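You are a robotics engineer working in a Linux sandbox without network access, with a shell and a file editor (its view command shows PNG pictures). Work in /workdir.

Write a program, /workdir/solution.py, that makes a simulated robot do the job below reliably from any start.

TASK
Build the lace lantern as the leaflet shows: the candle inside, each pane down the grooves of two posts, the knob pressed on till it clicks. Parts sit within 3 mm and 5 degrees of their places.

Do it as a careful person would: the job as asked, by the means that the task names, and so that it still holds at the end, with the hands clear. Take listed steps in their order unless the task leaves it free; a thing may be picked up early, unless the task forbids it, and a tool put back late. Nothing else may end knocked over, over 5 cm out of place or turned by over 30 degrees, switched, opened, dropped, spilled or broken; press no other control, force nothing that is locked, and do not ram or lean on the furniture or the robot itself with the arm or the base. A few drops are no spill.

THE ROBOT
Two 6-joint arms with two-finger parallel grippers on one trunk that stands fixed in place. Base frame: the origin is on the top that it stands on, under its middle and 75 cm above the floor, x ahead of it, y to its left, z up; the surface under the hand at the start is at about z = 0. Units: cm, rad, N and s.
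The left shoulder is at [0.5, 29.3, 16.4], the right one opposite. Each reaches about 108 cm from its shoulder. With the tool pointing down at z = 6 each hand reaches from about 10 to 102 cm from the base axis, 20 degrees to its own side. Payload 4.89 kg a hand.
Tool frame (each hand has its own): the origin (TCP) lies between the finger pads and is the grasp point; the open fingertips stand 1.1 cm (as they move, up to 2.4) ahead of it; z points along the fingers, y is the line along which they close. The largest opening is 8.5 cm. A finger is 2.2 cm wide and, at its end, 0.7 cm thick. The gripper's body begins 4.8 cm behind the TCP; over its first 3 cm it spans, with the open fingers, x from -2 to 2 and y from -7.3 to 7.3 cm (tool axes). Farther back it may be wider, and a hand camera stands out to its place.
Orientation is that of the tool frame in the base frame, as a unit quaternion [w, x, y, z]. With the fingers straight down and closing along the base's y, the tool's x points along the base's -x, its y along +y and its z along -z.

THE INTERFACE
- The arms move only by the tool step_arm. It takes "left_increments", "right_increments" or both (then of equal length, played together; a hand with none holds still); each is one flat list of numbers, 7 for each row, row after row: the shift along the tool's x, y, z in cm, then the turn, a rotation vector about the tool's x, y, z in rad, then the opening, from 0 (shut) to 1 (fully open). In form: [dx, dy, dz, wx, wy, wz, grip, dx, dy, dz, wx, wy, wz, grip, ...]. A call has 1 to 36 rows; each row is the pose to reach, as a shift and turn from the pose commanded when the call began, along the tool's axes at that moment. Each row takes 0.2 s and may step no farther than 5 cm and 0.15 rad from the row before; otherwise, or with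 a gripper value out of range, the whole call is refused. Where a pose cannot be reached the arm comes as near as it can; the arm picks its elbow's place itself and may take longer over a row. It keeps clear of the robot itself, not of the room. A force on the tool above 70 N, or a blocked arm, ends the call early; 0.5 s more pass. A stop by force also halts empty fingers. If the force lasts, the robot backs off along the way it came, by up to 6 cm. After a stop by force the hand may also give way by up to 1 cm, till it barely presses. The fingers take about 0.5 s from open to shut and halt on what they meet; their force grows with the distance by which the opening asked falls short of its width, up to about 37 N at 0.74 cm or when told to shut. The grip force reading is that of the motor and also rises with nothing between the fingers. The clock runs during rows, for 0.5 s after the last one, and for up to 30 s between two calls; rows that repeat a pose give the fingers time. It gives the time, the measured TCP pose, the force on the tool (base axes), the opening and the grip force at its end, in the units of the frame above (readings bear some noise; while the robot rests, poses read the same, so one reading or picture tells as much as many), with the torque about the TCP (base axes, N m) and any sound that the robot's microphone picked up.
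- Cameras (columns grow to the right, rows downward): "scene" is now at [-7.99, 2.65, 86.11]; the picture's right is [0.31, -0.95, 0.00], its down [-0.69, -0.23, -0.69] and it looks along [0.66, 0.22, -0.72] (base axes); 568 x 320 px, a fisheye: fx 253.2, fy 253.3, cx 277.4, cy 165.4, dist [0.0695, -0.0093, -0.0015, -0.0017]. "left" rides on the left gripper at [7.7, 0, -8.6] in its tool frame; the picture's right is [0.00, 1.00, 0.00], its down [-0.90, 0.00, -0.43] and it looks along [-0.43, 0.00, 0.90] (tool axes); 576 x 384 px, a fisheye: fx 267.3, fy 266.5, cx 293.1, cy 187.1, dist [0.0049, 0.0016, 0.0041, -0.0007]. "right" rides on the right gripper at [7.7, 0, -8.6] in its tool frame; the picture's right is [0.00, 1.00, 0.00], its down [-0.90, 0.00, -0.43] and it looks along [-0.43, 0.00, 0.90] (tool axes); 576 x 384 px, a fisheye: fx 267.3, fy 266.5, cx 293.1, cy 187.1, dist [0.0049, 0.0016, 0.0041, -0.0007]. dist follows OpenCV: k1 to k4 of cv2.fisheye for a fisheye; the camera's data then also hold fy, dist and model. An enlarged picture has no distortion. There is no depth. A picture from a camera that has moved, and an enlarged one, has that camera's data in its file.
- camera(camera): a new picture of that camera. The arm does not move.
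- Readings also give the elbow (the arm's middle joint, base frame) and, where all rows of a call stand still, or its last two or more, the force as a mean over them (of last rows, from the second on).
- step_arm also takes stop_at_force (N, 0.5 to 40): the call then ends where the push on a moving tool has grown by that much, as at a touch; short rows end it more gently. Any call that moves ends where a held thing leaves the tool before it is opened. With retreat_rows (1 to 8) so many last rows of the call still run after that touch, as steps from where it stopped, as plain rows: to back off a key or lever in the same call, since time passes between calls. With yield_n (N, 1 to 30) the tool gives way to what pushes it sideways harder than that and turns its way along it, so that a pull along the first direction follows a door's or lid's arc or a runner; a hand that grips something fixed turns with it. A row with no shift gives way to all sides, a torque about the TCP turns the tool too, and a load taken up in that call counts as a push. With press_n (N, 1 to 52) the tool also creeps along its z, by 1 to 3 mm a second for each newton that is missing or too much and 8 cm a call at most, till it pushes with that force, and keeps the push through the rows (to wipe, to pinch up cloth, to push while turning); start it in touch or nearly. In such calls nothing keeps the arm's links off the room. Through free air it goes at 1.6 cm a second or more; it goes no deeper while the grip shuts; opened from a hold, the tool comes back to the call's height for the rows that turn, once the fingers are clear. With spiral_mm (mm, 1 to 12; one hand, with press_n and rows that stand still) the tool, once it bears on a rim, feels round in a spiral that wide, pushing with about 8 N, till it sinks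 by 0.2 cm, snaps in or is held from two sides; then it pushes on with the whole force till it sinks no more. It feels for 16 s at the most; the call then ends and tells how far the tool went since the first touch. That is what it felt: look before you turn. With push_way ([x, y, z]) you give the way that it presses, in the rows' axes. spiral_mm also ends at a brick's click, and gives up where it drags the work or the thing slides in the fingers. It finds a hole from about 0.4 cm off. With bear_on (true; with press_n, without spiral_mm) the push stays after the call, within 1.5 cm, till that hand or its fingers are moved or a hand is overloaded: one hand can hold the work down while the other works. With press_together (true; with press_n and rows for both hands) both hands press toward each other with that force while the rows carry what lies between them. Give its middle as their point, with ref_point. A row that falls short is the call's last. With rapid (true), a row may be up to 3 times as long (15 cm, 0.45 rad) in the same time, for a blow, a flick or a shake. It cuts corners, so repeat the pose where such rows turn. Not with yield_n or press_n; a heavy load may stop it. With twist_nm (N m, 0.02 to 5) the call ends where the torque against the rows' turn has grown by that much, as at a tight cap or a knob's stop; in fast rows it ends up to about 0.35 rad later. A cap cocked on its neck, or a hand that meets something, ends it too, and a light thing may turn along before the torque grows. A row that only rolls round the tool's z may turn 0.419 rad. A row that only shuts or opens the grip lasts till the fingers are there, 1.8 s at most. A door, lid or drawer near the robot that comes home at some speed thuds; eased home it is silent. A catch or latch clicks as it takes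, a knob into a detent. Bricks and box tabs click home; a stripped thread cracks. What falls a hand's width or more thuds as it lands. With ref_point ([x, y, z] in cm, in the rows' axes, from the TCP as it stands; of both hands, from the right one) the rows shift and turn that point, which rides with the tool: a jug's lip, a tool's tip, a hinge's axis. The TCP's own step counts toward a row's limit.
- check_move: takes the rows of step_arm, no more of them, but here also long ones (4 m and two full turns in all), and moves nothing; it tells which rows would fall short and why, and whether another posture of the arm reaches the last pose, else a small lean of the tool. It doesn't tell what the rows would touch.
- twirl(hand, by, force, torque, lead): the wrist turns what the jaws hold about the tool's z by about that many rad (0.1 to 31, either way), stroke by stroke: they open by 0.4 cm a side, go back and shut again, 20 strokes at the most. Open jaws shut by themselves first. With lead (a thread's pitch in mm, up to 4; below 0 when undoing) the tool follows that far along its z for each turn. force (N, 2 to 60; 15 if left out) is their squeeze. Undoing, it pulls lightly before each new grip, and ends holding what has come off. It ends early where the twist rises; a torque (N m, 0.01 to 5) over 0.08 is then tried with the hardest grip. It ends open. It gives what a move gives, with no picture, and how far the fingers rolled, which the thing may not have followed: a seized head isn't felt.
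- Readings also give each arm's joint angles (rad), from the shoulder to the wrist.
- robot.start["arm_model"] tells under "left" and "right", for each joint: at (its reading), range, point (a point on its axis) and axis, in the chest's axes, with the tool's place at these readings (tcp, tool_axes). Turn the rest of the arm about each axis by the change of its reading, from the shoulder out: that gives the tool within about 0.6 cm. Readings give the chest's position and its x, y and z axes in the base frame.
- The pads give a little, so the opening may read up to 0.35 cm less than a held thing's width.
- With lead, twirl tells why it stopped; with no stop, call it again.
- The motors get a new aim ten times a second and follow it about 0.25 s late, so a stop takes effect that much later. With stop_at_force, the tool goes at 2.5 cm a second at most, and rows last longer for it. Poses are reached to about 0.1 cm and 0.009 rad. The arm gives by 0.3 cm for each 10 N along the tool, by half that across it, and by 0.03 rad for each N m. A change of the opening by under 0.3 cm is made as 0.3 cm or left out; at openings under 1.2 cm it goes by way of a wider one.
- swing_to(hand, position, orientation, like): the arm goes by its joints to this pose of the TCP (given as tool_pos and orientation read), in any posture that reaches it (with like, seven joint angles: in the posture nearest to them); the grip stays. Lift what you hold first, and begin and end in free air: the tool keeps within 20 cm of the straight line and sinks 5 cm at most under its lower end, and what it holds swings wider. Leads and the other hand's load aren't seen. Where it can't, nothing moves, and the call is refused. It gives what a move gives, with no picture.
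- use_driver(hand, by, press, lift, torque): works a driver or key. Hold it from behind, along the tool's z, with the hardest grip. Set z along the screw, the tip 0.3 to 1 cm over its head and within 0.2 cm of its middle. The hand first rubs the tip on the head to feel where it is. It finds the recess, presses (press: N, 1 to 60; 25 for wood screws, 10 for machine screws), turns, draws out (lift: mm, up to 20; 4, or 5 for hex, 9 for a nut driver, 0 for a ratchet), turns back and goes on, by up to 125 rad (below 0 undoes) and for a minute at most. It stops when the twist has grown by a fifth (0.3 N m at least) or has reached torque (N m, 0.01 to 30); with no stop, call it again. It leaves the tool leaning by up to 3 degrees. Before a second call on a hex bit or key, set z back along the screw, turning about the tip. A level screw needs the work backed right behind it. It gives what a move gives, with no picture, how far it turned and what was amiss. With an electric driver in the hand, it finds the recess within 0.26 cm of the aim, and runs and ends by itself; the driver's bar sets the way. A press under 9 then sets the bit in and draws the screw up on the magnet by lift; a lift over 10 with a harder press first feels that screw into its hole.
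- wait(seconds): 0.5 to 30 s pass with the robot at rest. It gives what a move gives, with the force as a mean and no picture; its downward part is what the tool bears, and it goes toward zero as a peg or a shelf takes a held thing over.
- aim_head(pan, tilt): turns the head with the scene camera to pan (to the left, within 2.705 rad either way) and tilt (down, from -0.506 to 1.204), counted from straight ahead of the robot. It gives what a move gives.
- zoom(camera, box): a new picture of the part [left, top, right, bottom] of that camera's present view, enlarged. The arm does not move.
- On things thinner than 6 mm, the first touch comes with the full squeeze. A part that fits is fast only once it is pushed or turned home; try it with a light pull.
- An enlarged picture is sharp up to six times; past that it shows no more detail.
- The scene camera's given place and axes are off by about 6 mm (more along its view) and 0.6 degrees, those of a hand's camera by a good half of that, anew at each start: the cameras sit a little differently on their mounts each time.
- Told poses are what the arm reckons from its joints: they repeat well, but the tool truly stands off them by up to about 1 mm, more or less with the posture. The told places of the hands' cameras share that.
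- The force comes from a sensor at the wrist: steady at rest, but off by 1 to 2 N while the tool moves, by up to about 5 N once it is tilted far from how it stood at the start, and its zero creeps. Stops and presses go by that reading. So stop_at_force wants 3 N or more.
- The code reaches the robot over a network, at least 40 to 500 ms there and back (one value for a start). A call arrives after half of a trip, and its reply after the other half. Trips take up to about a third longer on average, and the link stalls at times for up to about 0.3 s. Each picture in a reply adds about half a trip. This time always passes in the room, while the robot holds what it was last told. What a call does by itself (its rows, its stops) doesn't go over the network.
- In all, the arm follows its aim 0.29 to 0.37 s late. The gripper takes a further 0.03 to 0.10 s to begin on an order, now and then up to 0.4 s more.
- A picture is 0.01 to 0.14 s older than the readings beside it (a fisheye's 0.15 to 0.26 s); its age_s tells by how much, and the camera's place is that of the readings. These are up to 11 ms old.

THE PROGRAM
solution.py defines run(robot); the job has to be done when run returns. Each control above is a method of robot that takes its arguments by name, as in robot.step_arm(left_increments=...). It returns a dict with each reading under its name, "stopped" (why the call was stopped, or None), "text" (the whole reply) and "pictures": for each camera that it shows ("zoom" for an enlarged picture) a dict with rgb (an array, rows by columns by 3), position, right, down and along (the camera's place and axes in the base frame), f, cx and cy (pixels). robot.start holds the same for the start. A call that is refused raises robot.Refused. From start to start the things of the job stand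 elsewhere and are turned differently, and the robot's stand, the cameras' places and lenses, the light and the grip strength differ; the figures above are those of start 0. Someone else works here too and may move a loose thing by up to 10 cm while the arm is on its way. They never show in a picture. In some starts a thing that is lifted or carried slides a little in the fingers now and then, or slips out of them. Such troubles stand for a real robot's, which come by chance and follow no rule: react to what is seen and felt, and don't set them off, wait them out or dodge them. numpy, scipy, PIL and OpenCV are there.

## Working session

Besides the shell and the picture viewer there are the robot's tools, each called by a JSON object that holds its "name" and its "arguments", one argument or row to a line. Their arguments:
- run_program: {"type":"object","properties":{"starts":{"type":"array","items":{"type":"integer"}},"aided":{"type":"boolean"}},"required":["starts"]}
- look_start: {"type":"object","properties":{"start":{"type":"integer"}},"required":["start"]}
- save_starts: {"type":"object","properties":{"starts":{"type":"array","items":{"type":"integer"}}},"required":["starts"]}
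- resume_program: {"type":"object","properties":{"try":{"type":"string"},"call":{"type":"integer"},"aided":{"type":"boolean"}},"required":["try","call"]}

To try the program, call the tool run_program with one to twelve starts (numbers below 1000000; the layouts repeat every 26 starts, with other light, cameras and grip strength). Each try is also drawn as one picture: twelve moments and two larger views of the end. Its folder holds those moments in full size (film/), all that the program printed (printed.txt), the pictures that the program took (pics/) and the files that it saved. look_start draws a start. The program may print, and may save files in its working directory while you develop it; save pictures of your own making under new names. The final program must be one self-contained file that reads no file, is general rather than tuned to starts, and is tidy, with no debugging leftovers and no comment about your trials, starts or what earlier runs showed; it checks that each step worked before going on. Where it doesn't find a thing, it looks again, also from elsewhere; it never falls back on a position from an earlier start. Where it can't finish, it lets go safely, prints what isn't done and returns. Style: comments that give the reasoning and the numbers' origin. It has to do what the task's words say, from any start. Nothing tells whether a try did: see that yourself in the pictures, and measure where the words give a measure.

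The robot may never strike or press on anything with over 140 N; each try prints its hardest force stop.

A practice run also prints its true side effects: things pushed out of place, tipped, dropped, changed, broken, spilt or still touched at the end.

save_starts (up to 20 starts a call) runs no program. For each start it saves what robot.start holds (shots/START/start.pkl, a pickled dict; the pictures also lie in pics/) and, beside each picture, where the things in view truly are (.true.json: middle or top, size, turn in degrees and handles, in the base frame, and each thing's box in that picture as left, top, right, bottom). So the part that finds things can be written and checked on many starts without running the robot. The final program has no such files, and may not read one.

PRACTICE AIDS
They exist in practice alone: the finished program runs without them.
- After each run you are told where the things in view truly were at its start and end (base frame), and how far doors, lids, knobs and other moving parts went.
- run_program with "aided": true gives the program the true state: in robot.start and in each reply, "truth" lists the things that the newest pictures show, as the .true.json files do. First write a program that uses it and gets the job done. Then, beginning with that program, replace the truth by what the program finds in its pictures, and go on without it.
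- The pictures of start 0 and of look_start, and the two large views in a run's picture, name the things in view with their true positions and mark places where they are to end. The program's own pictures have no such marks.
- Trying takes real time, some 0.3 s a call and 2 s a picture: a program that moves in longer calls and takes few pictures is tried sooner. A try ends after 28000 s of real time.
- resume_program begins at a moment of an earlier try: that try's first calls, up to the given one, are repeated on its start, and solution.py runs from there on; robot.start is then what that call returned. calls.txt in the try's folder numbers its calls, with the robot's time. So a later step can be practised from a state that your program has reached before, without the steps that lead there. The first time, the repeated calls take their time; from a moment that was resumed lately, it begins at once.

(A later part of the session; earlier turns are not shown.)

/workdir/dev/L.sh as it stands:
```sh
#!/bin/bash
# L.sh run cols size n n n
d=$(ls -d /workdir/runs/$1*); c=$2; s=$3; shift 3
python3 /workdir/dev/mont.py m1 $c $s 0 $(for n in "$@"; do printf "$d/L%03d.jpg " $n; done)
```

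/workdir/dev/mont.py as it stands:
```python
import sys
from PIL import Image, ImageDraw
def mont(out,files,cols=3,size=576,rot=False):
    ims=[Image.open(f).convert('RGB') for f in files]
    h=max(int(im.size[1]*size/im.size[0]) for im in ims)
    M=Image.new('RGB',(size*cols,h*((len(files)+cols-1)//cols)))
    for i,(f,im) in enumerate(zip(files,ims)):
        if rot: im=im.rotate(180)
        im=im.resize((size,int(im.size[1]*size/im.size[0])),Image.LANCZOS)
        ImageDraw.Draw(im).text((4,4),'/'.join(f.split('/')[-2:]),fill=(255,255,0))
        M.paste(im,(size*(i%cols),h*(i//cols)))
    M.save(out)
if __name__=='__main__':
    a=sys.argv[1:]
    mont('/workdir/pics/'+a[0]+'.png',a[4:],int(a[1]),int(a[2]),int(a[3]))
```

{"name": "run_program", "arguments": {
  "starts": [71,72,73,74,75,76,78,79,80,81,82,84]
}}

```text
start 71: the program ran to its end; ended at 544 s after 341 calls; force stops 0; side effects: none; picture: runs/029_start71/film.png
truly, at the start (base frame, cm): lantern base middle [23.0, -4.8, 1.1], turned -50.0 degrees; candle cup middle [-0.3, 25.4, 0.9], turned 115.0 degrees; flameless candle middle [12.2, 29.6, 3.2], turned 118.0 degrees; corner post middle [10.7, 9.9, 8.0], turned -48.0 degrees; lace pane middle [20.3, -31.0, 6.6], turned -49.0 degrees; corner post middle [15.1, 13.9, 8.0], turned 42.0 degrees; lace pane middle [23.7, -28.0, 6.6], turned -49.0 degrees; corner post middle [14.7, 5.4, 8.0], turned -48.0 degrees; lace pane middle [27.1, -25.1, 6.6], turned -49.0 degrees; corner post middle [19.2, 9.4, 8.0], turned -138.0 degrees; lace pane middle [30.5, -22.1, 6.6], turned -49.0 degrees; top frame middle [28.9, 24.8, 0.6], turned 122.0 degrees; lantern roof middle [43.7, -31.4, 3.5], turned 24.0 degrees; roof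 knob middle [7.3, -4.9, 1.6], turned 47.0 degrees; leaflet middle [54.2, 1.8, 13.3], turned -79.0 degrees; pane rack middle [25.4, -26.5, 1.5], turned -49.0 degrees
truly, at the end (base frame, cm): lantern base middle [23.0, -4.8, 1.1], turned -50.0 degrees; candle cup middle [23.0, -4.8, 2.5], turned 66.0 degrees; flameless candle middle [23.0, -4.9, 5.6], turned 128.0 degrees; corner post middle [30.4, -5.5, 8.0], turned 130.0 degrees; lace pane middle [26.4, -8.8, 8.2], turned 40.0 degrees; corner post middle [22.4, -12.2, 8.0], turned 41.0 degrees; lace pane middle [19.6, -0.9, 8.2], turned 40.0 degrees; corner post middle [15.7, -4.2, 8.0], turned -50.0 degrees; lace pane middle [19.0, -8.2, 8.2], turned -50.0 degrees; corner post middle [23.7, 2.5, 8.0], turned -141.0 degrees; lace pane middle [27.0, -1.5, 8.2], turned -50.0 degrees; top frame middle [23.0, -4.9, 14.8], turned 40.0 degrees; lantern roof middle [23.1, -4.9, 18.1], turned 40.0 degrees; roof knob middle [23.1, -4.9, 22.2], turned 57.0 degrees; pane rack middle [25.4, -26.5, 1.5], turned -49.0 degrees; post board middle [14.9, 9.6, 1.1], turned -48.0 degrees
The lantern is built, and the knob has clicked.
END real 475 cpu 55 pics 97

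start 72: the program ran to its end; ended at 495 s after 316 calls; force stops 0; side effects: none; picture: runs/029_start72/film.png
truly, at the start (base frame, cm): lantern base middle [30.5, -4.2, 1.1], turned -79.0 degrees; candle cup middle [21.5, 24.9, 0.9], turned -28.0 degrees; flameless candle middle [8.1, 22.3, 3.2], turned 60.0 degrees; corner post middle [11.5, 7.5, 8.0], turned -65.0 degrees; lace pane middle [27.0, -22.8, 6.6], turned -68.0 degrees; corner post middle [16.9, 10.1, 8.0], turned 25.0 degrees; lace pane middle [31.2, -21.1, 6.6], turned -68.0 degrees; corner post middle [14.0, 2.1, 8.0], turned -65.0 degrees; lace pane middle [35.4, -19.4, 6.6], turned -68.0 degrees; corner post middle [19.5, 4.7, 8.0], turned -155.0 degrees; lace pane middle [39.5, -17.7, 6.6], turned -68.0 degrees; top frame middle [38.2, 16.6, 0.6], turned -79.0 degrees; lantern roof middle [41.7, -41.9, 3.5], turned 85.0 degrees; roof knob middle [47.8, -27.3, 1.6], turned 137.0 degrees; leaflet middle [59.9, 0.0, 13.3], turned -80.0 degrees
truly, at the end (base frame, cm): lantern base middle [30.5, -4.2, 1.1], turned -79.0 degrees; candle cup middle [30.5, -4.3, 2.5], turned -80.0 degrees; flameless candle middle [30.4, -4.3, 5.6], turned 11.0 degrees; corner post middle [36.6, -8.4, 8.0], turned 101.0 degrees; lace pane middle [31.5, -9.3, 8.2], turned 11.0 degrees; corner post middle [26.4, -10.3, 8.0], turned 11.0 degrees; lace pane middle [29.5, 0.9, 8.2], turned 11.0 degrees; corner post middle [24.4, -0.1, 8.0], turned -79.0 degrees; lace pane middle [25.5, -5.2, 8.2], turned -79.0 degrees; corner post middle [34.6, 1.9, 8.0], turned -168.0 degrees; lace pane middle [35.6, -3.2, 8.2], turned -79.0 degrees; top frame middle [30.5, -4.2, 14.8], turned -79.0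 degrees; lantern roof middle [30.5, -4.2, 18.1], turned -169.0 degrees; roof knob middle [30.5, -4.2, 22.2], turned 178.0 degrees; pane rack middle [33.3, -20.3, 1.5], turned -68.0 degrees; post board middle [15.5, 6.1, 1.1], turned -65.0 degrees
The lantern is built, and the knob has clicked.
END real 433 cpu 50 pics 88

start 73: the program ran to its end; ended at 551 s after 321 calls; force stops 0; side effects: none; picture: runs/029_start73/film.png
truly, at the start (base frame, cm): lantern base middle [14.6, -6.6, 1.1], turned -42.0 degrees; candle cup middle [23.6, 32.2, 0.9], turned -124.0 degrees; flameless candle middle [8.3, 8.1, 3.2], turned 36.0 degrees; corner post middle [17.1, 18.8, 8.0], turned -93.0 degrees; lace pane middle [25.9, -24.2, 6.6], turned -58.0 degrees; corner post middle [23.0, 18.5, 8.0], turned -3.0 degrees; lace pane middle [29.7, -21.8, 6.6], turned -58.0 degrees; corner post middle [16.7, 12.9, 8.0], turned -93.0 degrees; lace pane middle [33.5, -19.4, 6.6], turned -58.0 degrees; corner post middle [22.7, 12.5, 8.0], turned 177.0 degrees; lace pane middle [37.3, -17.0, 6.6], turned -58.0 degrees; top frame middle [37.4, 9.5, 0.6], turned -62.0 degrees; lantern roof middle [48.4, -25.2, 3.5], turned -51.0 degrees; roof knob middle [30.9, -4.3, 1.6], turned 104.0 degrees; leaflet middle [61.3, 1.8, 13.3], turned -79.0 degrees; pane rack middle [31.6, -20.6, 1.5], turned -58.0 degrees
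truly, at the end (base frame, cm): lantern base middle [14.4, -6.6, 1.1], turned -43.0 degrees; candle cup middle [14.4, -6.5, 2.5], turned -107.0 degrees; flameless candle middle [14.4, -6.5, 5.6], turned 22.0 degrees; corner post middle [7.0, -6.8, 8.0], turned -43.0 degrees; lace pane middle [49.6, -12.0, 6.6], turned 119.0 degrees; corner post middle [14.7, -13.9, 8.0], turned 47.0 degrees; lace pane middle [45.7, -14.2, 6.6], turned 119.0 degrees; corner post middle [14.1, 0.8, 8.0], turned -133.0 degrees; lace pane middle [18.0, -2.7, 8.2], turned -42.0 degrees; corner post middle [21.7, -6.3, 8.0], turned 137.0 degrees; lace pane middle [65.6, -25.7, 0.2], turned -90.0 degrees; top frame middle [37.4, 9.5, 0.6], turned -62.0 degrees; lantern roof middle [56.7, -15.0, 6.0], turned -73.0 degrees; roof knob middle [30.9, -4.3, 1.6], turned 104.0 degrees; leaflet middle [63.3, 3.6, 13.3], turned -73.0 degrees; pane rack middle [43.4, -14.8, 1.5], turned 120.0 degrees
Trying again: the pane doesn't go home.
Trying again: the pane met something above its seat.
Trying again: the pane met something above its seat.
Trying again: the pane met something above its seat.
Trying again: the pane rack isn't where it was.
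Trying again: no arm can bring the pane to the lantern.
Trying again: no arm can bring the pane to the lantern.
Trying again: no arm can bring the pane to the lantern.
Stopped: no arm can bring the pane to the lantern.
Not built in: pane, frame, roof, knob.
END real 538 cpu 58 pics 98

start 74: the program ran to its end; ended at 567 s after 325 calls; force stops 0; side effects: none; picture: runs/029_start74/film.png
truly, at the start (base frame, cm): lantern base middle [21.0, -21.8, 1.1], turned 40.0 degrees; candle cup middle [11.4, 12.8, 0.9], turned -13.0 degrees; flameless candle middle [20.3, 17.6, 3.2], turned -91.0 degrees; corner post middle [24.1, 4.8, 8.0], turned -68.0 degrees; lace pane middle [32.5, -31.9, 6.6], turned -76.0 degrees; corner post middle [29.7, 7.1, 8.0], turned 22.0 degrees; lace pane middle [36.9, -30.9, 6.6], turned -76.0 degrees; corner post middle [26.4, -0.8, 8.0], turned -68.0 degrees; lace pane middle [41.3, -29.8, 6.6], turned -76.0 degrees; corner post middle [31.9, 1.5, 8.0], turned -158.0 degrees; lace pane middle [45.6, -28.7, 6.6], turned -76.0 degrees; top frame middle [44.4, 16.9, 0.6], turned -52.0 degrees; lantern roof middle [55.1, -44.4, 3.5], turned -49.0 degrees; roof knob middle [46.5, -51.6, 1.6], turned 23.0 degrees; pane rack middle [39.1, -30.3, 1.5], turned -76.0 degrees; post board middle [28.0, 3.1, 1.1], turned -68.0 degrees
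truly, at the end (base frame, cm): lantern base middle [21.0, -21.8, 1.1], turned 40.0 degrees; candle cup middle [20.9, -21.8, 2.5], turned -33.0 degrees; flameless candle middle [20.9, -21.8, 5.6], turned -111.0 degrees; corner post middle [28.3, -22.5, 8.0], turned 130.0 degrees; lace pane middle [24.9, -18.5, 8.2], turned -50.0 degrees; corner post middle [20.3, -29.1, 8.0], turned 39.0 degrees; lace pane middle [16.9, -25.1, 8.2], turned -50.0 degrees; corner post middle [13.6, -21.1, 8.0], turned -51.0 degrees; lace pane middle [17.7, -17.9, 8.2], turned -140.0 degrees; corner post middle [21.6, -14.5, 8.0], turned -140.0 degrees; lace pane middle [24.3, -25.9, 8.2], turned -140.0 degrees; top frame middle [21.0, -21.8, 14.8], turned -140.0 degrees; lantern roof middle [21.0, -21.9, 18.1], turned -50.0 degrees; roof knob middle [21.0, -21.9, 22.2], turned 5.0 degrees; pane rack middle [39.1, -30.3, 1.5], turned -76.0 degrees; post board middle [28.0, 3.1, 1.1], turned -68.0 degrees
The lantern is built, and the knob has clicked.
END real 470 cpu 51 pics 91

start 75: the program ran to its end; ended at 560 s after 321 calls; force stops 0; side effects: none; picture: runs/029_start75/film.png
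truly, at the start (base frame, cm): lantern base middle [30.5, -4.2, 1.1], turned -65.0 degrees; candle cup middle [7.0, 20.9, 0.9], turned 175.0 degrees; flameless candle middle [10.0, 30.2, 3.2], turned 90.0 degrees; corner post middle [18.5, 15.8, 8.0], turned -79.0 degrees; lace pane middle [28.9, -25.2, 6.6], turned -64.0 degrees; corner post middle [24.4, 17.0, 8.0], turned 11.0 degrees; lace pane middle [32.9, -23.2, 6.6], turned -64.0 degrees; corner post middle [19.6, 9.9, 8.0], turned -79.0 degrees; lace pane middle [37.0, -21.2, 6.6], turned -64.0 degrees; corner post middle [25.5, 11.1, 8.0], turned -169.0 degrees; lace pane middle [41.0, -19.2, 6.6], turned -64.0 degrees; top frame middle [33.7, 25.9, 0.6], turned 128.0 degrees; lantern roof middle [53.2, -39.5, 3.5], turned 114.0 degrees; roof knob middle [22.6, -29.6, 1.6], turned 158.0 degrees; leaflet middle [57.5, 0.6, 13.3], turned -76.0 degrees; post board middle [22.0, 13.5, 1.1], turned -79.0 degrees
truly, at the end (base frame, cm): lantern base middle [30.5, -4.2, 1.1], turned -65.0 degrees; corner post middle [37.5, -6.6, 8.0], turned 115.0 degrees; lace pane middle [32.8, -8.8, 8.2], turned 26.0 degrees; corner post middle [28.1, -11.1, 8.0], turned 26.0 degrees; lace pane middle [28.3, 0.6, 8.2], turned 26.0 degrees; corner post middle [23.6, -1.7, 8.0], turned -65.0 degrees; lace pane middle [25.8, -6.4, 8.2], turned -65.0 degrees; corner post middle [33.0, 2.8, 8.0], turned -155.0 degrees; lace pane middle [35.3, -1.9, 8.2], turned -65.0 degrees; top frame middle [30.6, -4.2, 14.8], turned 115.0 degrees; lantern roof middle [30.5, -4.1, 18.1], turned -155.0 degrees; roof knob middle [30.5, -4.1, 22.2], turned -177.0 degrees; wooden rod middle [23.2, 94.2, 2.8], turned -169.0 degrees; rod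 rest middle [22.8, 95.6, 1.5], turned -79.0 degrees; ribbon dispenser middle [11.8, 92.0, 2.9], turned -79.0 degrees; teal spool middle [16.2, 114.2, 1.1], turned -79.0 degrees
The lantern is built, and the knob has clicked.
END real 469 cpu 52 pics 93

start 76: the program ran to its end; ended at 475 s after 322 calls; force stops 0; side effects: none; picture: runs/029_start76/film.png
truly, at the start (base frame, cm): lantern base middle [27.1, -8.1, 1.1], turned -73.0 degrees; candle cup middle [3.0, 15.4, 0.9], turned -26.0 degrees; flameless candle middle [7.8, -15.5, 3.2], turned 89.0 degrees; corner post middle [14.5, 12.1, 8.0], turned -64.0 degrees; lace pane middle [19.2, -27.5, 6.6], turned -98.0 degrees; corner post middle [19.8, 14.7, 8.0], turned 26.0 degrees; lace pane middle [23.7, -28.2, 6.6], turned -98.0 degrees; corner post middle [17.1, 6.7, 8.0], turned -64.0 degrees; lace pane middle [28.1, -28.8, 6.6], turned -98.0 degrees; corner post middle [22.5, 9.3, 8.0], turned -154.0 degrees; lace pane middle [32.6, -29.4, 6.6], turned -98.0 degrees; top frame middle [34.6, 13.1, 0.6], turned -79.0 degrees; lantern roof middle [48.8, -38.3, 3.5], turned 48.0 degrees; roof knob middle [26.1, -47.5, 1.6], turned 92.0 degrees; leaflet middle [55.0, -0.7, 13.3], turned -82.0 degrees; pane rack middle [25.9, -28.5, 1.5], turned -98.0 degrees
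truly, at the end (base frame, cm): lantern base middle [27.2, -8.1, 1.1], turned -73.0 degrees; lace pane middle [32.2, -6.6, 8.2], turned -73.0 degrees; corner post middle [23.7, -14.5, 8.0], turned 17.0 degrees; lace pane middle [22.1, -9.5, 8.2], turned -73.0 degrees; corner post middle [20.7, -4.6, 8.0], turned -73.0 degrees; lace pane middle [28.7, -13.0, 8.2], turned -164.0 degrees; corner post middle [30.7, -1.6, 8.0], turned -163.0 degrees; lace pane middle [25.7, -3.0, 8.2], turned -164.0 degrees; top frame middle [27.2, -8.1, 14.8], turned -73.0 degrees; lantern roof middle [27.2, -8.0, 18.1], turned 107.0 degrees; roof knob middle [27.2, -8.0, 22.2], turned 168.0 degrees; leaflet middle [55.0, -0.7, 13.3], turned -82.0 degrees; post board middle [18.5, 10.8, 1.1], turned -64.0 degrees; pane rack middle [25.9, -28.5, 1.5], turned -98.0 degrees
The lantern is built, and the knob has clicked.
END real 421 cpu 51 pics 90

start 78: the program ran to its end; ended at 491 s after 347 calls; force stops 0; side effects: none; picture: runs/029_start78/film.png
truly, at the start (base frame, cm): lantern base middle [30.0, -4.9, 1.1], turned -59.0 degrees; candle cup middle [21.5, 34.7, 0.9], turned -117.0 degrees; flameless candle middle [12.3, 28.4, 3.2], turned 175.0 degrees; corner post middle [11.4, 8.7, 8.0], turned -55.0 degrees; lace pane middle [27.3, -31.8, 6.6], turned -54.0 degrees; corner post middle [16.3, 12.2, 8.0], turned 35.0 degrees; lace pane middle [30.9, -29.2, 6.6], turned -54.0 degrees; corner post middle [14.8, 3.8, 8.0], turned -55.0 degrees; lace pane middle [34.6, -26.5, 6.6], turned -54.0 degrees; corner post middle [19.7, 7.2, 8.0], turned -145.0 degrees; lace pane middle [38.2, -23.9, 6.6], turned -54.0 degrees; top frame middle [38.2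, 16.6, 0.6], turned -79.0 degrees; lantern roof middle [49.1, -40.3, 3.5], turned -32.0 degrees; roof knob middle [20.9, -14.7, 1.6], turned -156.0 degrees; leaflet middle [58.4, 5.2, 13.3], turned -80.0 degrees; pane rack middle [32.8, -27.8, 1.5], turned -54.0 degrees
truly, at the end (base frame, cm): lantern base middle [30.0, -4.9, 1.1], turned -59.0 degrees; candle cup middle [30.0, -4.9, 2.5], turned -138.0 degrees; flameless candle middle [29.9, -5.0, 5.6], turned 144.0 degrees; corner post middle [28.2, -12.1, 8.0], turned 31.0 degrees; lace pane middle [27.4, -0.5, 8.2], turned 31.0 degrees; corner post middle [22.9, -3.1, 8.0], turned -59.0 degrees; lace pane middle [25.5, -7.5, 8.2], turned -59.0 degrees; corner post middle [31.8, 2.2, 8.0], turned -149.0 degrees; top frame middle [30.0, -5.0, 14.8], turned -59.0 degrees; lantern roof middle [30.0, -4.9, 18.1], turned 31.0 degrees; roof knob middle [30.0, -4.9, 22.2], turned -155.0 degrees; leaflet middle [58.4, 5.2, 13.3], turned -80.0 degrees; post board middle [15.5, 8.0, 1.1], turned -55.0 degrees; pane rack middle [32.9, -27.7, 1.5], turned -54.0 degrees
Trying again: the cup left the fingers.
The lantern is built, and the knob has clicked.
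END real 459 cpu 56 pics 99

start 79: the program ran to its end; ended at 491 s after 336 calls; force stops 0; side effects: none; picture: runs/029_start79/film.png
truly, at the start (base frame, cm): lantern base middle [30.5, -4.2, 1.1], turned -79.0 degrees; candle cup middle [13.4, 29.4, 0.9], turned -164.0 degrees; flameless candle middle [7.1, 22.5, 3.2], turned 37.0 degrees; corner post middle [14.0, 12.2, 8.0], turned -97.0 degrees; lace pane middle [26.4, -23.7, 6.6], turned -81.0 degrees; corner post middle [20.0, 11.5, 8.0], turned -7.0 degrees; lace pane middle [30.8, -23.0, 6.6], turned -81.0 degrees; corner post middle [13.3, 6.2, 8.0], turned -97.0 degrees; lace pane middle [35.3, -22.3, 6.6], turned -81.0 degrees; corner post middle [19.2, 5.5, 8.0], turned 173.0 degrees; lace pane middle [39.7, -21.6, 6.6], turned -81.0 degrees; top frame middle [37.9, 21.9, 0.6], turned -63.0 degrees; lantern roof middle [43.7, -36.6, 3.5], turned -149.0 degrees; roof knob middle [15.1, -26.6, 1.6], turned -10.0 degrees; leaflet middle [60.2, -1.3, 13.3], turned -80.0 degrees; pane rack middle [33.0, -22.6, 1.5], turned -81.0 degrees
truly, at the end (base frame, cm): lantern base middle [30.5, -4.2, 1.1], turned -79.0 degrees; candle cup middle [30.5, -4.2, 2.5], turned 151.0 degrees; flameless candle middle [30.5, -4.3, 5.6], turned -12.0 degrees; corner post middle [36.6, -8.3, 8.0], turned 101.0 degrees; lace pane middle [31.5, -9.3, 8.2], turned 11.0 degrees; corner post middle [26.4, -10.3, 8.0], turned 11.0 degrees; lace pane middle [29.5, 0.9, 8.2], turned 11.0 degrees; corner post middle [24.4, -0.1, 8.0], turned -79.0 degrees; lace pane middle [25.4, -5.3, 8.2], turned -79.0 degrees; corner post middle [34.6, 1.9, 8.0], turned -169.0 degrees; lace pane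 middle [35.6, -3.2, 8.2], turned -79.0 degrees; top frame middle [30.5, -4.3, 14.8], turned -79.0 degrees; lantern roof middle [30.5, -4.2, 18.1], turned -79.0 degrees; roof knob middle [30.5, -4.2, 22.2], turned 1.0 degrees; pane rack middle [33.2, -22.6, 1.5], turned -81.0 degrees; leaflet middle [60.2, -1.3, 13.3], turned -80.0 degrees
Trying again: the cup isn't where it was.
The lantern is built, and the knob has clicked.
END real 439 cpu 53 pics 98

start 80: the program ran to its end; ended at 479 s after 323 calls; force stops 0; side effects: none; picture: runs/029_start80/film.png
truly, at the start (base frame, cm): lantern base middle [30.5, -11.3, 1.1], turned -79.0 degrees; candle cup middle [24.2, 26.6, 0.9], turned 2.0 degrees; flameless candle middle [12.9, 27.2, 3.2], turned 18.0 degrees; corner post middle [16.6, 12.0, 8.0], turned -107.0 degrees; lace pane middle [26.5, -30.1, 6.6], turned -79.0 degrees; corner post middle [22.3, 10.3, 8.0], turned -17.0 degrees; lace pane middle [30.9, -29.3, 6.6], turned -79.0 degrees; corner post middle [14.8, 6.3, 8.0], turned -107.0 degrees; lace pane middle [35.3, -28.4, 6.6], turned -79.0 degrees; corner post middle [20.6, 4.5, 8.0], turned 163.0 degrees; lace pane middle [39.7, -27.6, 6.6], turned -79.0 degrees; top frame middle [39.4, 11.0, 0.6], turned -77.0 degrees; lantern roof middle [32.4, -54.4, 3.5], turned -127.0 degrees; roof knob middle [7.9, -17.0, 1.6], turned -172.0 degrees; leaflet middle [62.2, -13.8, 13.3], turned -75.0 degrees; pane rack middle [33.1, -28.9, 1.5], turned -79.0 degrees
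truly, at the end (base frame, cm): lantern base middle [30.5, -11.3, 1.1], turned -79.0 degrees; candle cup middle [30.5, -11.4, 2.5], turned -21.0 degrees; flameless candle middle [30.5, -11.4, 5.6], turned -30.0 degrees; corner post middle [26.4, -17.4, 8.0], turned 11.0 degrees; lace pane middle [31.5, -16.4, 8.2], turned -169.0 degrees; corner post middle [24.4, -7.2, 8.0], turned -80.0 degrees; lace pane middle [29.5, -6.2, 8.2], turned 11.0 degrees; corner post middle [34.6, -5.2, 8.0], turned -168.0 degrees; lace pane middle [35.6, -10.3, 8.2], turned -79.0 degrees; corner post middle [36.6, -15.4, 8.0], turned 101.0 degrees; lace pane middle [25.3, -12.3, 8.2], turned -79.0 degrees; top frame middle [30.6, -11.3, 14.8], turned -79.0 degrees; lantern roof middle [30.5, -11.2, 18.1], turned -79.0 degrees; roof knob middle [30.5, -11.2, 22.2], turned 170.0 degrees; pane rack middle [33.1, -28.9, 1.5], turned -79.0 degrees; leaflet middle [62.2, -13.8, 13.3], turned -75.0 degrees
Trying again: the cup isn't where it was.
The lantern is built, and the knob has clicked.
END real 425 cpu 51 pics 91

start 81: the program ran to its end; ended at 514 s after 320 calls; force stops 0; side effects: none; picture: runs/029_start81/film.png
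truly, at the start (base frame, cm): lantern base middle [7.7, -15.7, 1.1], turned 48.0 degrees; candle cup middle [0.8, 23.6, 0.9], turned -62.0 degrees; flameless candle middle [21.6, -3.6, 3.2], turned -98.0 degrees; corner post middle [13.4, 14.6, 8.0], turned -77.0 degrees; lace pane middle [22.7, -29.8, 6.6], turned -70.0 degrees; corner post middle [19.2, 15.9, 8.0], turned 13.0 degrees; lace pane middle [26.9, -28.3, 6.6], turned -70.0 degrees; corner post middle [14.7, 8.7, 8.0], turned -77.0 degrees; lace pane middle [31.2, -26.7, 6.6], turned -70.0 degrees; corner post middle [20.6, 10.1, 8.0], turned -167.0 degrees; lace pane middle [35.4, -25.1, 6.6], turned -70.0 degrees; top frame middle [30.7, 17.3, 0.6], turned -85.0 degrees; lantern roof middle [35.7, -47.0, 3.5], turned 88.0 degrees; roof knob middle [38.6, -18.6, 1.6], turned -121.0 degrees; leaflet middle [54.1, 3.3, 13.3], turned -78.0 degrees; pane rack middle [29.1, -27.5, 1.5], turned -70.0 degrees
truly, at the end (base frame, cm): lantern base middle [7.7, -15.7, 1.1], turned 48.0 degrees; flameless candle middle [7.7, -15.7, 5.6], turned -110.0 degrees; corner post middle [0.3, -16.1, 8.0], turned -42.0 degrees; lace pane middle [3.8, -12.2, 8.2], turned -132.0 degrees; corner post middle [8.0, -23.1, 8.0], turned 48.0 degrees; lace pane middle [11.5, -19.2, 8.2], turned -132.0 degrees; corner post middle [7.3, -8.3, 8.0], turned -132.0 degrees; lace pane middle [11.1, -11.9, 8.2], turned -42.0 degrees; corner post middle [15.0, -15.4, 8.0], turned 138.0 degrees; lace pane middle [4.2, -19.6, 8.2], turned -42.0 degrees; top frame middle [7.7, -15.7, 14.8], turned -132.0 degrees; lantern roof middle [7.7, -15.8, 18.1], turned 48.0 degrees; roof knob middle [7.7, -15.8, 22.2], turned -134.0 degrees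; pane rack middle [29.1, -27.4, 1.5], turned -69.0 degrees
The lantern is built, and the knob has clicked.
END real 456 cpu 54 pics 92

start 82: the program ran to its end; ended at 582 s after 324 calls; force stops 0; side effects: none; picture: runs/029_start82/film.png
truly, at the start (base frame, cm): lantern base middle [32.4, -2.4, 1.1], turned -59.0 degrees; candle cup middle [13.1, 30.1, 0.9], turned -93.0 degrees; flameless candle middle [28.6, 16.3, 3.2], turned -16.0 degrees; corner post middle [9.9, 11.2, 8.0], turned -73.0 degrees; lace pane middle [24.5, -19.1, 6.6], turned -110.0 degrees; corner post middle [15.6, 13.0, 8.0], turned 17.0 degrees; lace pane middle [28.7, -20.6, 6.6], turned -110.0 degrees; corner post middle [11.7, 5.5, 8.0], turned -73.0 degrees; lace pane middle [33.0, -22.1, 6.6], turned -110.0 degrees; corner post middle [17.4, 7.3, 8.0], turned -163.0 degrees; lace pane middle [37.2, -23.6, 6.6], turned -110.0 degrees; top frame middle [42.9, 24.2, 0.6], turned -36.0 degrees; lantern roof middle [53.6, -39.0, 3.5], turned -158.0 degrees; roof knob middle [23.8, -32.4, 1.6], turned -117.0 degrees; leaflet middle [58.4, -7.2, 13.3], turned -65.0 degrees
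truly, at the end (base frame, cm): lantern base middle [32.4, -2.4, 1.1], turned -59.0 degrees; candle cup middle [32.4, -2.4, 2.5], turned -122.0 degrees; flameless candle middle [32.4, -2.3, 5.6], turned -46.0 degrees; corner post middle [39.5, -4.2, 8.0], turned 121.0 degrees; lace pane middle [35.0, -6.8, 8.2], turned -149.0 degrees; corner post middle [30.6, -9.5, 8.0], turned 31.0 degrees; lace pane middle [29.7, 2.1, 8.2], turned -150.0 degrees; corner post middle [25.2, -0.6, 8.0], turned -59.0 degrees; lace pane middle [36.9, 0.2, 8.2], turned -59.0 degrees; corner post middle [34.2, 4.7, 8.0], turned -149.0 degrees; lace pane middle [27.9, -5.1, 8.2], turned -59.0 degrees; top frame middle [32.3, -2.3, 14.8], turned -59.0 degrees; lantern roof middle [32.3, -2.3, 18.1], turned -149.0 degrees; roof knob middle [32.3, -2.3, 22.2], turned -86.0 degrees; post board middle [13.6, 9.2, 1.1], turned -73.0 degrees; leaflet middle [58.4, -7.2, 13.3], turned -65.0 degrees
The lantern is built, and the knob has clicked.
END real 451 cpu 49 pics 87

start 84: the program ran to its end; ended at 477 s after 302 calls; force stops 0; side effects: none; picture: runs/029_start84/film.png
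truly, at the start (base frame, cm): lantern base middle [17.1, -19.0, 1.1], turned -3.0 degrees; candle cup middle [9.3, 3.8, 0.9], turned 158.0 degrees; flameless candle middle [45.8, 26.7, 3.2], turned 77.0 degrees; corner post middle [23.4, 4.3, 8.0], turned -67.0 degrees; lace pane middle [31.5, -34.3, 6.6], turned -46.0 degrees; corner post middle [28.9, 6.7, 8.0], turned 23.0 degrees; lace pane middle [34.7, -31.1, 6.6], turned -46.0 degrees; corner post middle [25.7, -1.2, 8.0], turned -67.0 degrees; lace pane middle [38.0, -28.0, 6.6], turned -46.0 degrees; corner post middle [31.3, 1.2, 8.0], turned -157.0 degrees; lace pane middle [41.2, -24.9, 6.6], turned -46.0 degrees; top frame middle [39.5, 9.6, 0.6], turned -75.0 degrees; lantern roof middle [30.1, -59.0, 3.5], turned -42.0 degrees; roof knob middle [33.9, -46.0, 1.6], turned 24.0 degrees; leaflet middle [61.5, -9.4, 13.3], turned -87.0 degrees; post board middle [27.3, 2.7, 1.1], turned -67.0 degrees
truly, at the end (base frame, cm): lantern base middle [17.1, -19.0, 1.1], turned -3.0 degrees; candle cup middle [17.1, -19.1, 2.5], turned 4.0 degrees; flameless candle middle [17.0, -19.1, 5.6], turned 15.0 degrees; corner post middle [22.1, -24.5, 8.0], turned 88.0 degrees; lace pane middle [16.8, -24.3, 8.2], turned -3.0 degrees; corner post middle [11.7, -24.0, 8.0], turned -3.0 degrees; lace pane middle [17.3, -13.9, 8.2], turned -3.0 degrees; corner post middle [12.1, -13.6, 8.0], turned -93.0 degrees; lace pane middle [22.3, -19.2, 8.2], turned -93.0 degrees; corner post middle [22.6, -14.1, 8.0], turned 178.0 degrees; lace pane middle [11.9, -18.8, 8.2], turned -92.0 degrees; top frame middle [17.2, -19.0, 14.8], turned 177.0 degrees; lantern roof middle [30.1, -59.0, 3.5], turned -42.0 degrees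; roof knob middle [33.9, -46.0, 1.6], turned 24.0 degrees; pane rack middle [36.3, -29.6, 1.5], turned -46.0 degrees; post board middle [27.3, 2.7, 1.1], turned -67.0 degrees
Trying again: the frame isn't where it was.
Trying again: no arm can bring the roof to the lantern.
Trying again: no arm can bring the roof to the lantern.
Trying again: no arm can bring the roof to the lantern.
Trying again: no arm can bring the roof to the lantern.
Trying again: no arm can bring the roof to the lantern.
Trying again: no arm can bring the roof to the lantern.
Trying again: no arm can bring the roof to the lantern.
Trying again: no arm can bring the roof to the lantern.
Stopped: no arm can bring the roof to the lantern.
Not built in: roof, knob.
END real 421 cpu 62 pics 91
```

```bash
cd /workdir/runs; awk '/STATE pane/{c++} c>=2' 029_start73/log.txt | grep -v "e_held\|low_up" | head -50 | cut -c1-190
```

```text
 255.7 c190 STATE pane
 255.7 c190 fetch pane right [37.31 -17.00 11.06 yaw -57.8 tilt 0.1]
 259.0 c193   anding#82 p68 pane rackx4 fit 0.64 col 0.96 d [-0.02  0.14  0.02] [ 0.  0. -1.] -> [31.54 -20.63 0.02 yaw 122.2 tilt 0.0]
 263.3 c196   stored#83 p69 panex1 fit 0.62 col 0.67 d [ 0.08 -0.06  0.02] [-9.  2. -5.] -> [37.27 -16.94 0.68 yaw 122.3 tilt 0.1]
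 270.8 c200 deliver pane right to base width 0.27 [11.04 -10.38 12.68 yaw -42.4 tilt 0.0]
 292.0 c210    touched pane proud 0.92 aside (0, 0) force [-0.4  0.3 -0.5]
 293.4 c211    pushed proud 0.91 force [-0.1  1.  -0.3]
 312.0 c217    touched pane proud 1.12 aside (0, 0) force [-0.2  0.5 -0.4]
 313.6 c218    pushed proud 1.11 force [-0.1  0.6  0. ]
 331.6 c224    touched pane proud 1.57 aside (0.13, 0.13) force [ 0.1 -1.  -0.2]
 333.1 c225    pushed proud 1.54 force [ 0.1  0.5 -0.4]
 349.4 c230    touched pane proud 3.67 aside (-0.13, -0.13) force [ 3.   0.  -2.6]
 351.1 c231    pushed proud 3.40 force [ 3.5  0.5 -3.3]
 366.8 c236    touched pane proud 3.46 aside (0.13, -0.13) force [ 1.1  0.7 -1.9]
 368.3 c237    pushed proud 3.36 force [1.  1.7 0.3]
 383.4 c242    touched pane proud 3.67 aside (-0.13, 0.13) force [ 3.  -0.2  0.3]
 384.8 c243    pushed proud 3.66 force [ 3.9 -0.4  0.7]
 399.9 c248    touched pane proud 3.66 aside (0.3, 0) force [ 0.3 -0.3 -0.1]
 401.3 c249    pushed proud 3.66 force [-0.3  0.2 -0.1]
 416.7 c254    touched pane proud 3.75 aside (-0.3, 0) force [ 5.2 -0.2 -1.2]
 418.2 c255    pushed proud 3.73 force [4.  0.1 0.7]
 432.8 c260    touched pane proud 4.20 aside (0, 0.3) force [ 2.8 -1.2 -4.8]
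 447.9 c265    touched pane proud 3.72 aside (0, -0.3) force [3.3 0.9 0.5]
 449.3 c266    pushed proud 3.71 force [ 3.8  0.  -0.1]
 454.3 c267 Trying again: the pane doesn't go home.
 454.3 c267 STATE pane
 454.3 c267 deliver pane right to base width 0.27 [18.40 -9.69 9.11 yaw -132.3 tilt 8.0]
 462.7 c272 Trying again: the pane met something above its seat.
 462.7 c272 STATE pane
 462.7 c272 deliver pane right to base width 0.27 [18.66 -9.48 9.34 yaw -133.2 tilt 8.1]
 468.1 c277 Trying again: the pane met something above its seat.
 468.1 c277 STATE pane
 468.1 c277 deliver pane right to pane rack width 0.27 [37.74 -17.66 6.78 yaw 121.8 tilt 8.6]
 476.8 c282 Trying again: the pane met something above its seat.
 476.8 c282 STATE pane
 476.8 c282 deliver pane right to pane rack width 0.27 [36.76 -16.46 6.18 yaw -58.5 tilt 8.5]
 483.8 c288   anding#114 p85 pane rackx3 fit 0.27 col 0.00 d [5.21 8.63 0.01] [  0.   0. 187.] -> [21.49 -20.85 0.01 yaw 133.0 tilt 0.0]
 483.8 c288    try pane rack right fit 0.27 plain True at [ 21.49 -20.85]
 483.8 c288 scan right missing ['pane rack']
 483.8 c289 scan scene missing ['pane rack']
 483.8 c291   anding#115 p88 pane rackx3 fit 0.13 col 0.16 d [ 1.17  2.17 -0.02] [  0.   0. 270.] -> [24.63 64.55 -0.02 yaw 77.4 tilt 0.0]
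 483.8 c291    try pane rack scene fit 0.13 plain True at [24.63 64.55]
 483.8 c292   anding#116 p89 pane rackx3 fit 0.14 col 0.21 d [ 4.06 -0.12  0.  ] [   0.    0. -310.] -> [16.74 56.44 0.00 yaw -102.8 tilt 0.0]
 483.8 c292    try pane rack scene fit 0.14 plain False at [16.74 56.44]
 483.8 c293   anding#117 p90 pane rackx3 fit 0.13 col 0.08 d [1.62 0.03 0.  ] [  0.   0. 322.] -> [25.70 54.59 0.00 yaw 59.7 tilt 0.0]
 483.8 c293    try pane rack scene fit 0.13 plain True at [25.7  54.59]
 491.7 c295 scan right missing ['pane rack']
 497.2 c298 scan right missing ['pane rack']
 497.2 c300   anding#118 p93 pane rackx3 fit 0.61 col 0.94 d [ 0.55 -0.06 -0.01] [ 0.  0. 49.] -> [51.30 -10.48 -0.01 yaw 119.7 tilt 0.0]
 497.2 c300    try pane rack right fit 0.61 plain False at [ 51.3  -10.48]
```

View /workdir/runs/029_start73/film.png

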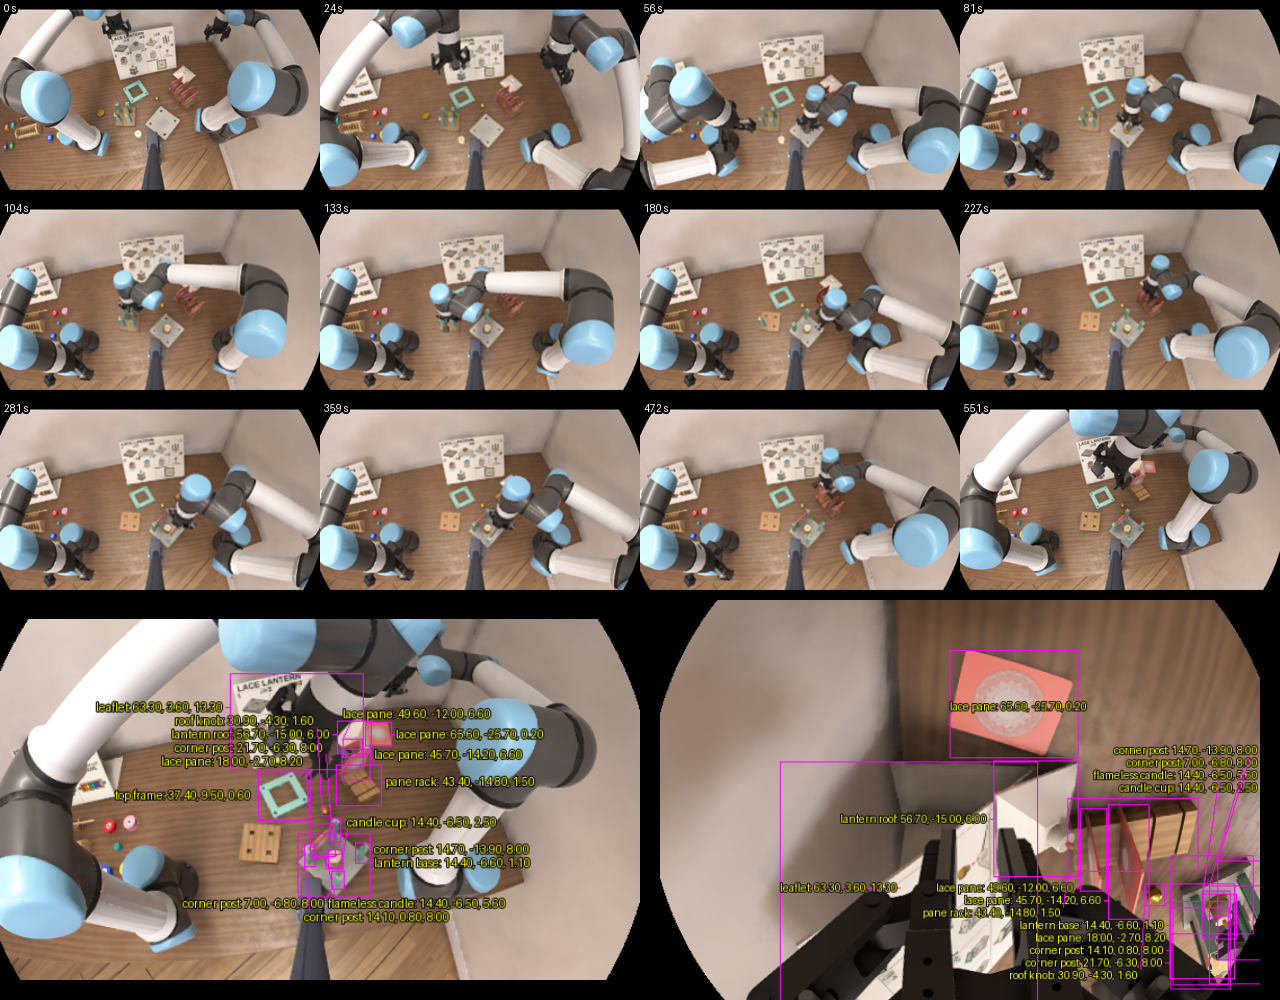

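```bash
cd /workdir/runs; awk '/STATE pane/{c++} c>=2' 029_start73/log.txt | grep  "e_held\|low_up" | head -30 | cut -c1-170; cd ../dev; ./L.sh 029_start73 4 400 83 84 85 86 87 88 90 92
```

```text
 274.7 c203   e_held#84 p70 panex1 fit 0.46 col 0.79 d [ 0.07 -0.03 -0.61] [ 2. 13.  6.] -> [11.14 -10.48 19.53 yaw 137.1 tilt 0.5]
 274.7 c203   low_up#85 p70 basex8 fit 0.68 col 0.81 d [-0.01  0.01  0.  ] [ 0.  0. -0.] -> [14.53 -6.54 0.00 yaw 47.6 tilt 0.0]
 279.3 c206   e_held#86 p71 panex1 fit 0.50 col 0.64 d [ 0.02 -0.02 -0.16] [ 1. -0.  5.] -> [11.05 -10.39 16.06 yaw 137.3 tilt 0.1]
 279.3 c206   low_up#87 p71 basex8 fit 0.69 col 0.75 d [-0.   -0.01  0.  ] [0. 0. 1.] -> [14.54 -6.55 0.00 yaw 47.7 tilt 0.0]
 299.6 c213   e_held#88 p72 panex1 fit 0.50 col 0.62 d [ 0.01 -0.02 -0.18] [3. 3. 3.] -> [11.07 -10.46 16.08 yaw 137.5 tilt 0.1]
 299.6 c213   low_up#89 p72 basex8 fit 0.69 col 0.76 d [ 0.02 -0.02  0.  ] [0. 0. 0.] -> [14.57 -6.55 0.00 yaw 47.7 tilt 0.0]
 319.7 c220   e_held#90 p73 panex1 fit 0.46 col 0.79 d [ 0.04 -0.04 -0.46] [-0. 10.  4.] -> [11.18 -10.47 16.36 yaw 137.8 tilt 0.7]
 319.7 c220   low_up#91 p73 basex8 fit 0.67 col 0.70 d [-0.04  0.01  0.  ] [ 0.  0. -1.] -> [14.53 -6.57 0.00 yaw 47.6 tilt 0.0]
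 339.0 c227   e_held#92 p74 panex1 fit 0.36 col 0.68 d [ 0.08  0.02 -0.97] [ 2. 34.  0.] -> [11.39 -10.52 16.90 yaw 137.7 tilt 1.7]
 339.0 c227   low_up#93 p74 basex8 fit 0.66 col 0.74 d [-0.01  0.03  0.  ] [0. 0. 0.] -> [14.50 -6.56 0.00 yaw 47.7 tilt 0.0]
 356.2 c233   e_held#94 p75 panex1 fit 0.44 col 0.50 d [-0.08  0.   -0.84] [ 0. -0. -3.] -> [10.84 -10.58 16.86 yaw 137.9 tilt 0.4]
 356.2 c233   low_up#95 p75 basex8 fit 0.64 col 0.83 d [ 0.02 -0.01  0.  ] [ 0.  0. -1.] -> [14.52 -6.55 0.00 yaw 47.6 tilt 0.0]
 373.5 c239   e_held#96 p76 panex1 fit 0.42 col 0.40 d [-0.04 -0.   -0.35] [ 3. 38.  7.] -> [11.26 -10.65 16.22 yaw 137.1 tilt 2.0]
 373.5 c239   low_up#97 p76 basex8 fit 0.62 col 0.81 d [-0.02 -0.03  0.  ] [ 0.  0. -0.] -> [14.53 -6.59 0.00 yaw 47.6 tilt 0.0]
 390.0 c245   e_held#98 p77 panex1 fit 0.38 col 0.40 d [ 0.18  0.01 -0.04] [-1.  9. -7.] -> [10.98 -10.49 15.89 yaw 137.9 tilt 0.3]
 390.0 c245   low_up#99 p77 basex8 fit 0.60 col 0.80 d [0.   0.02 0.  ] [ 0.  0. -1.] -> [14.52 -6.57 0.00 yaw 47.6 tilt 0.0]
 406.5 c251   e_held#100 p78 panex1 fit 0.38 col 0.40 d [-0.01 -0.01  0.01] [1. 8. 2.] -> [11.23 -10.43 15.86 yaw 137.4 tilt 0.1]
 406.5 c251   low_up#101 p78 basex8 fit 0.66 col 0.80 d [0.02 0.04 0.  ] [0. 0. 1.] -> [14.50 -6.54 0.00 yaw 47.6 tilt 0.0]
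 423.2 c257   e_held#102 p79 panex1 fit 0.41 col 0.30 d [ 0.07 -0.   -0.02] [-3. 16. -3.] -> [10.70 -10.52 15.90 yaw 138.2 tilt 1.1]
 423.2 c257   low_up#103 p79 basex8 fit 0.63 col 0.81 d [-0.11  0.06  0.  ] [ 0.  0. -6.] -> [14.38 -6.58 0.00 yaw 47.2 tilt 0.0]
 437.7 c262   e_held#104 p80 panex1 fit 0.33 col 0.21 d [ 0.21  0.   -0.02] [-2.  8. -4.] -> [11.00 -10.24 16.00 yaw 137.5 tilt 0.4]
 437.7 c262   low_up#105 p80 basex8 fit 0.66 col 0.80 d [0.04 0.04 0.  ] [ 0.  0. -2.] -> [14.37 -6.52 0.00 yaw 47.1 tilt 0.0]
 458.6 c270   e_held#106 p81 panex1 fit 0.40 col 0.33 d [ 0.36 -0.02  0.18] [ -3.   2. -15.] -> [17.89 -10.29 18.61 yaw 48.2 tilt 0.5]
 458.6 c270   low_up#107 p81 basex8 fit 0.68 col 0.78 d [-0.   -0.05  0.  ] [ 0.  0. -1.] -> [14.41 -6.56 0.00 yaw 47.1 tilt 0.0]
 464.2 c275   e_held#108 p82 panex1 fit 0.37 col 0.20 d [-0.1   0.02 -0.96] [-1.  8. -2.] -> [18.11 -10.21 19.91 yaw 47.2 tilt 0.8]
 464.2 c275   low_up#109 p82 basex8 fit 0.70 col 0.82 d [-0.    0.03  0.  ] [ 0.  0. -0.] -> [14.38 -6.54 0.00 yaw 47.1 tilt 0.0]
 472.2 c280   e_held#110 p83 panex1 fit 0.34 col 0.40 d [-0.11 -0.03 -0.59] [ 3. -1. -5.] -> [37.11 -17.13 7.96 yaw -57.4 tilt 0.8]
 472.2 c280   low_up#111 p83 pane rackx3 fit 0.51 col 0.92 d [-0.03 -0.    0.  ] [ 0.  0. -0.] -> [31.56 -20.65 0.00 yaw 122.2 tilt 0.0]
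 483.8 c287   e_held#112 p84 panex1 fit 0.31 col 0.40 d [-0.01  0.01  0.06] [-0. -1.  7.] -> [37.23 -17.10 7.03 yaw 121.4 tilt 0.0]
 483.8 c287   low_up#113 p84 pane rackx3 fit 0.15 col 0.00 d [-0.02 -0.02  0.  ] [ 0.  0. -0.] -> [31.59 -20.66 0.00 yaw 122.2 tilt 0.0]
```

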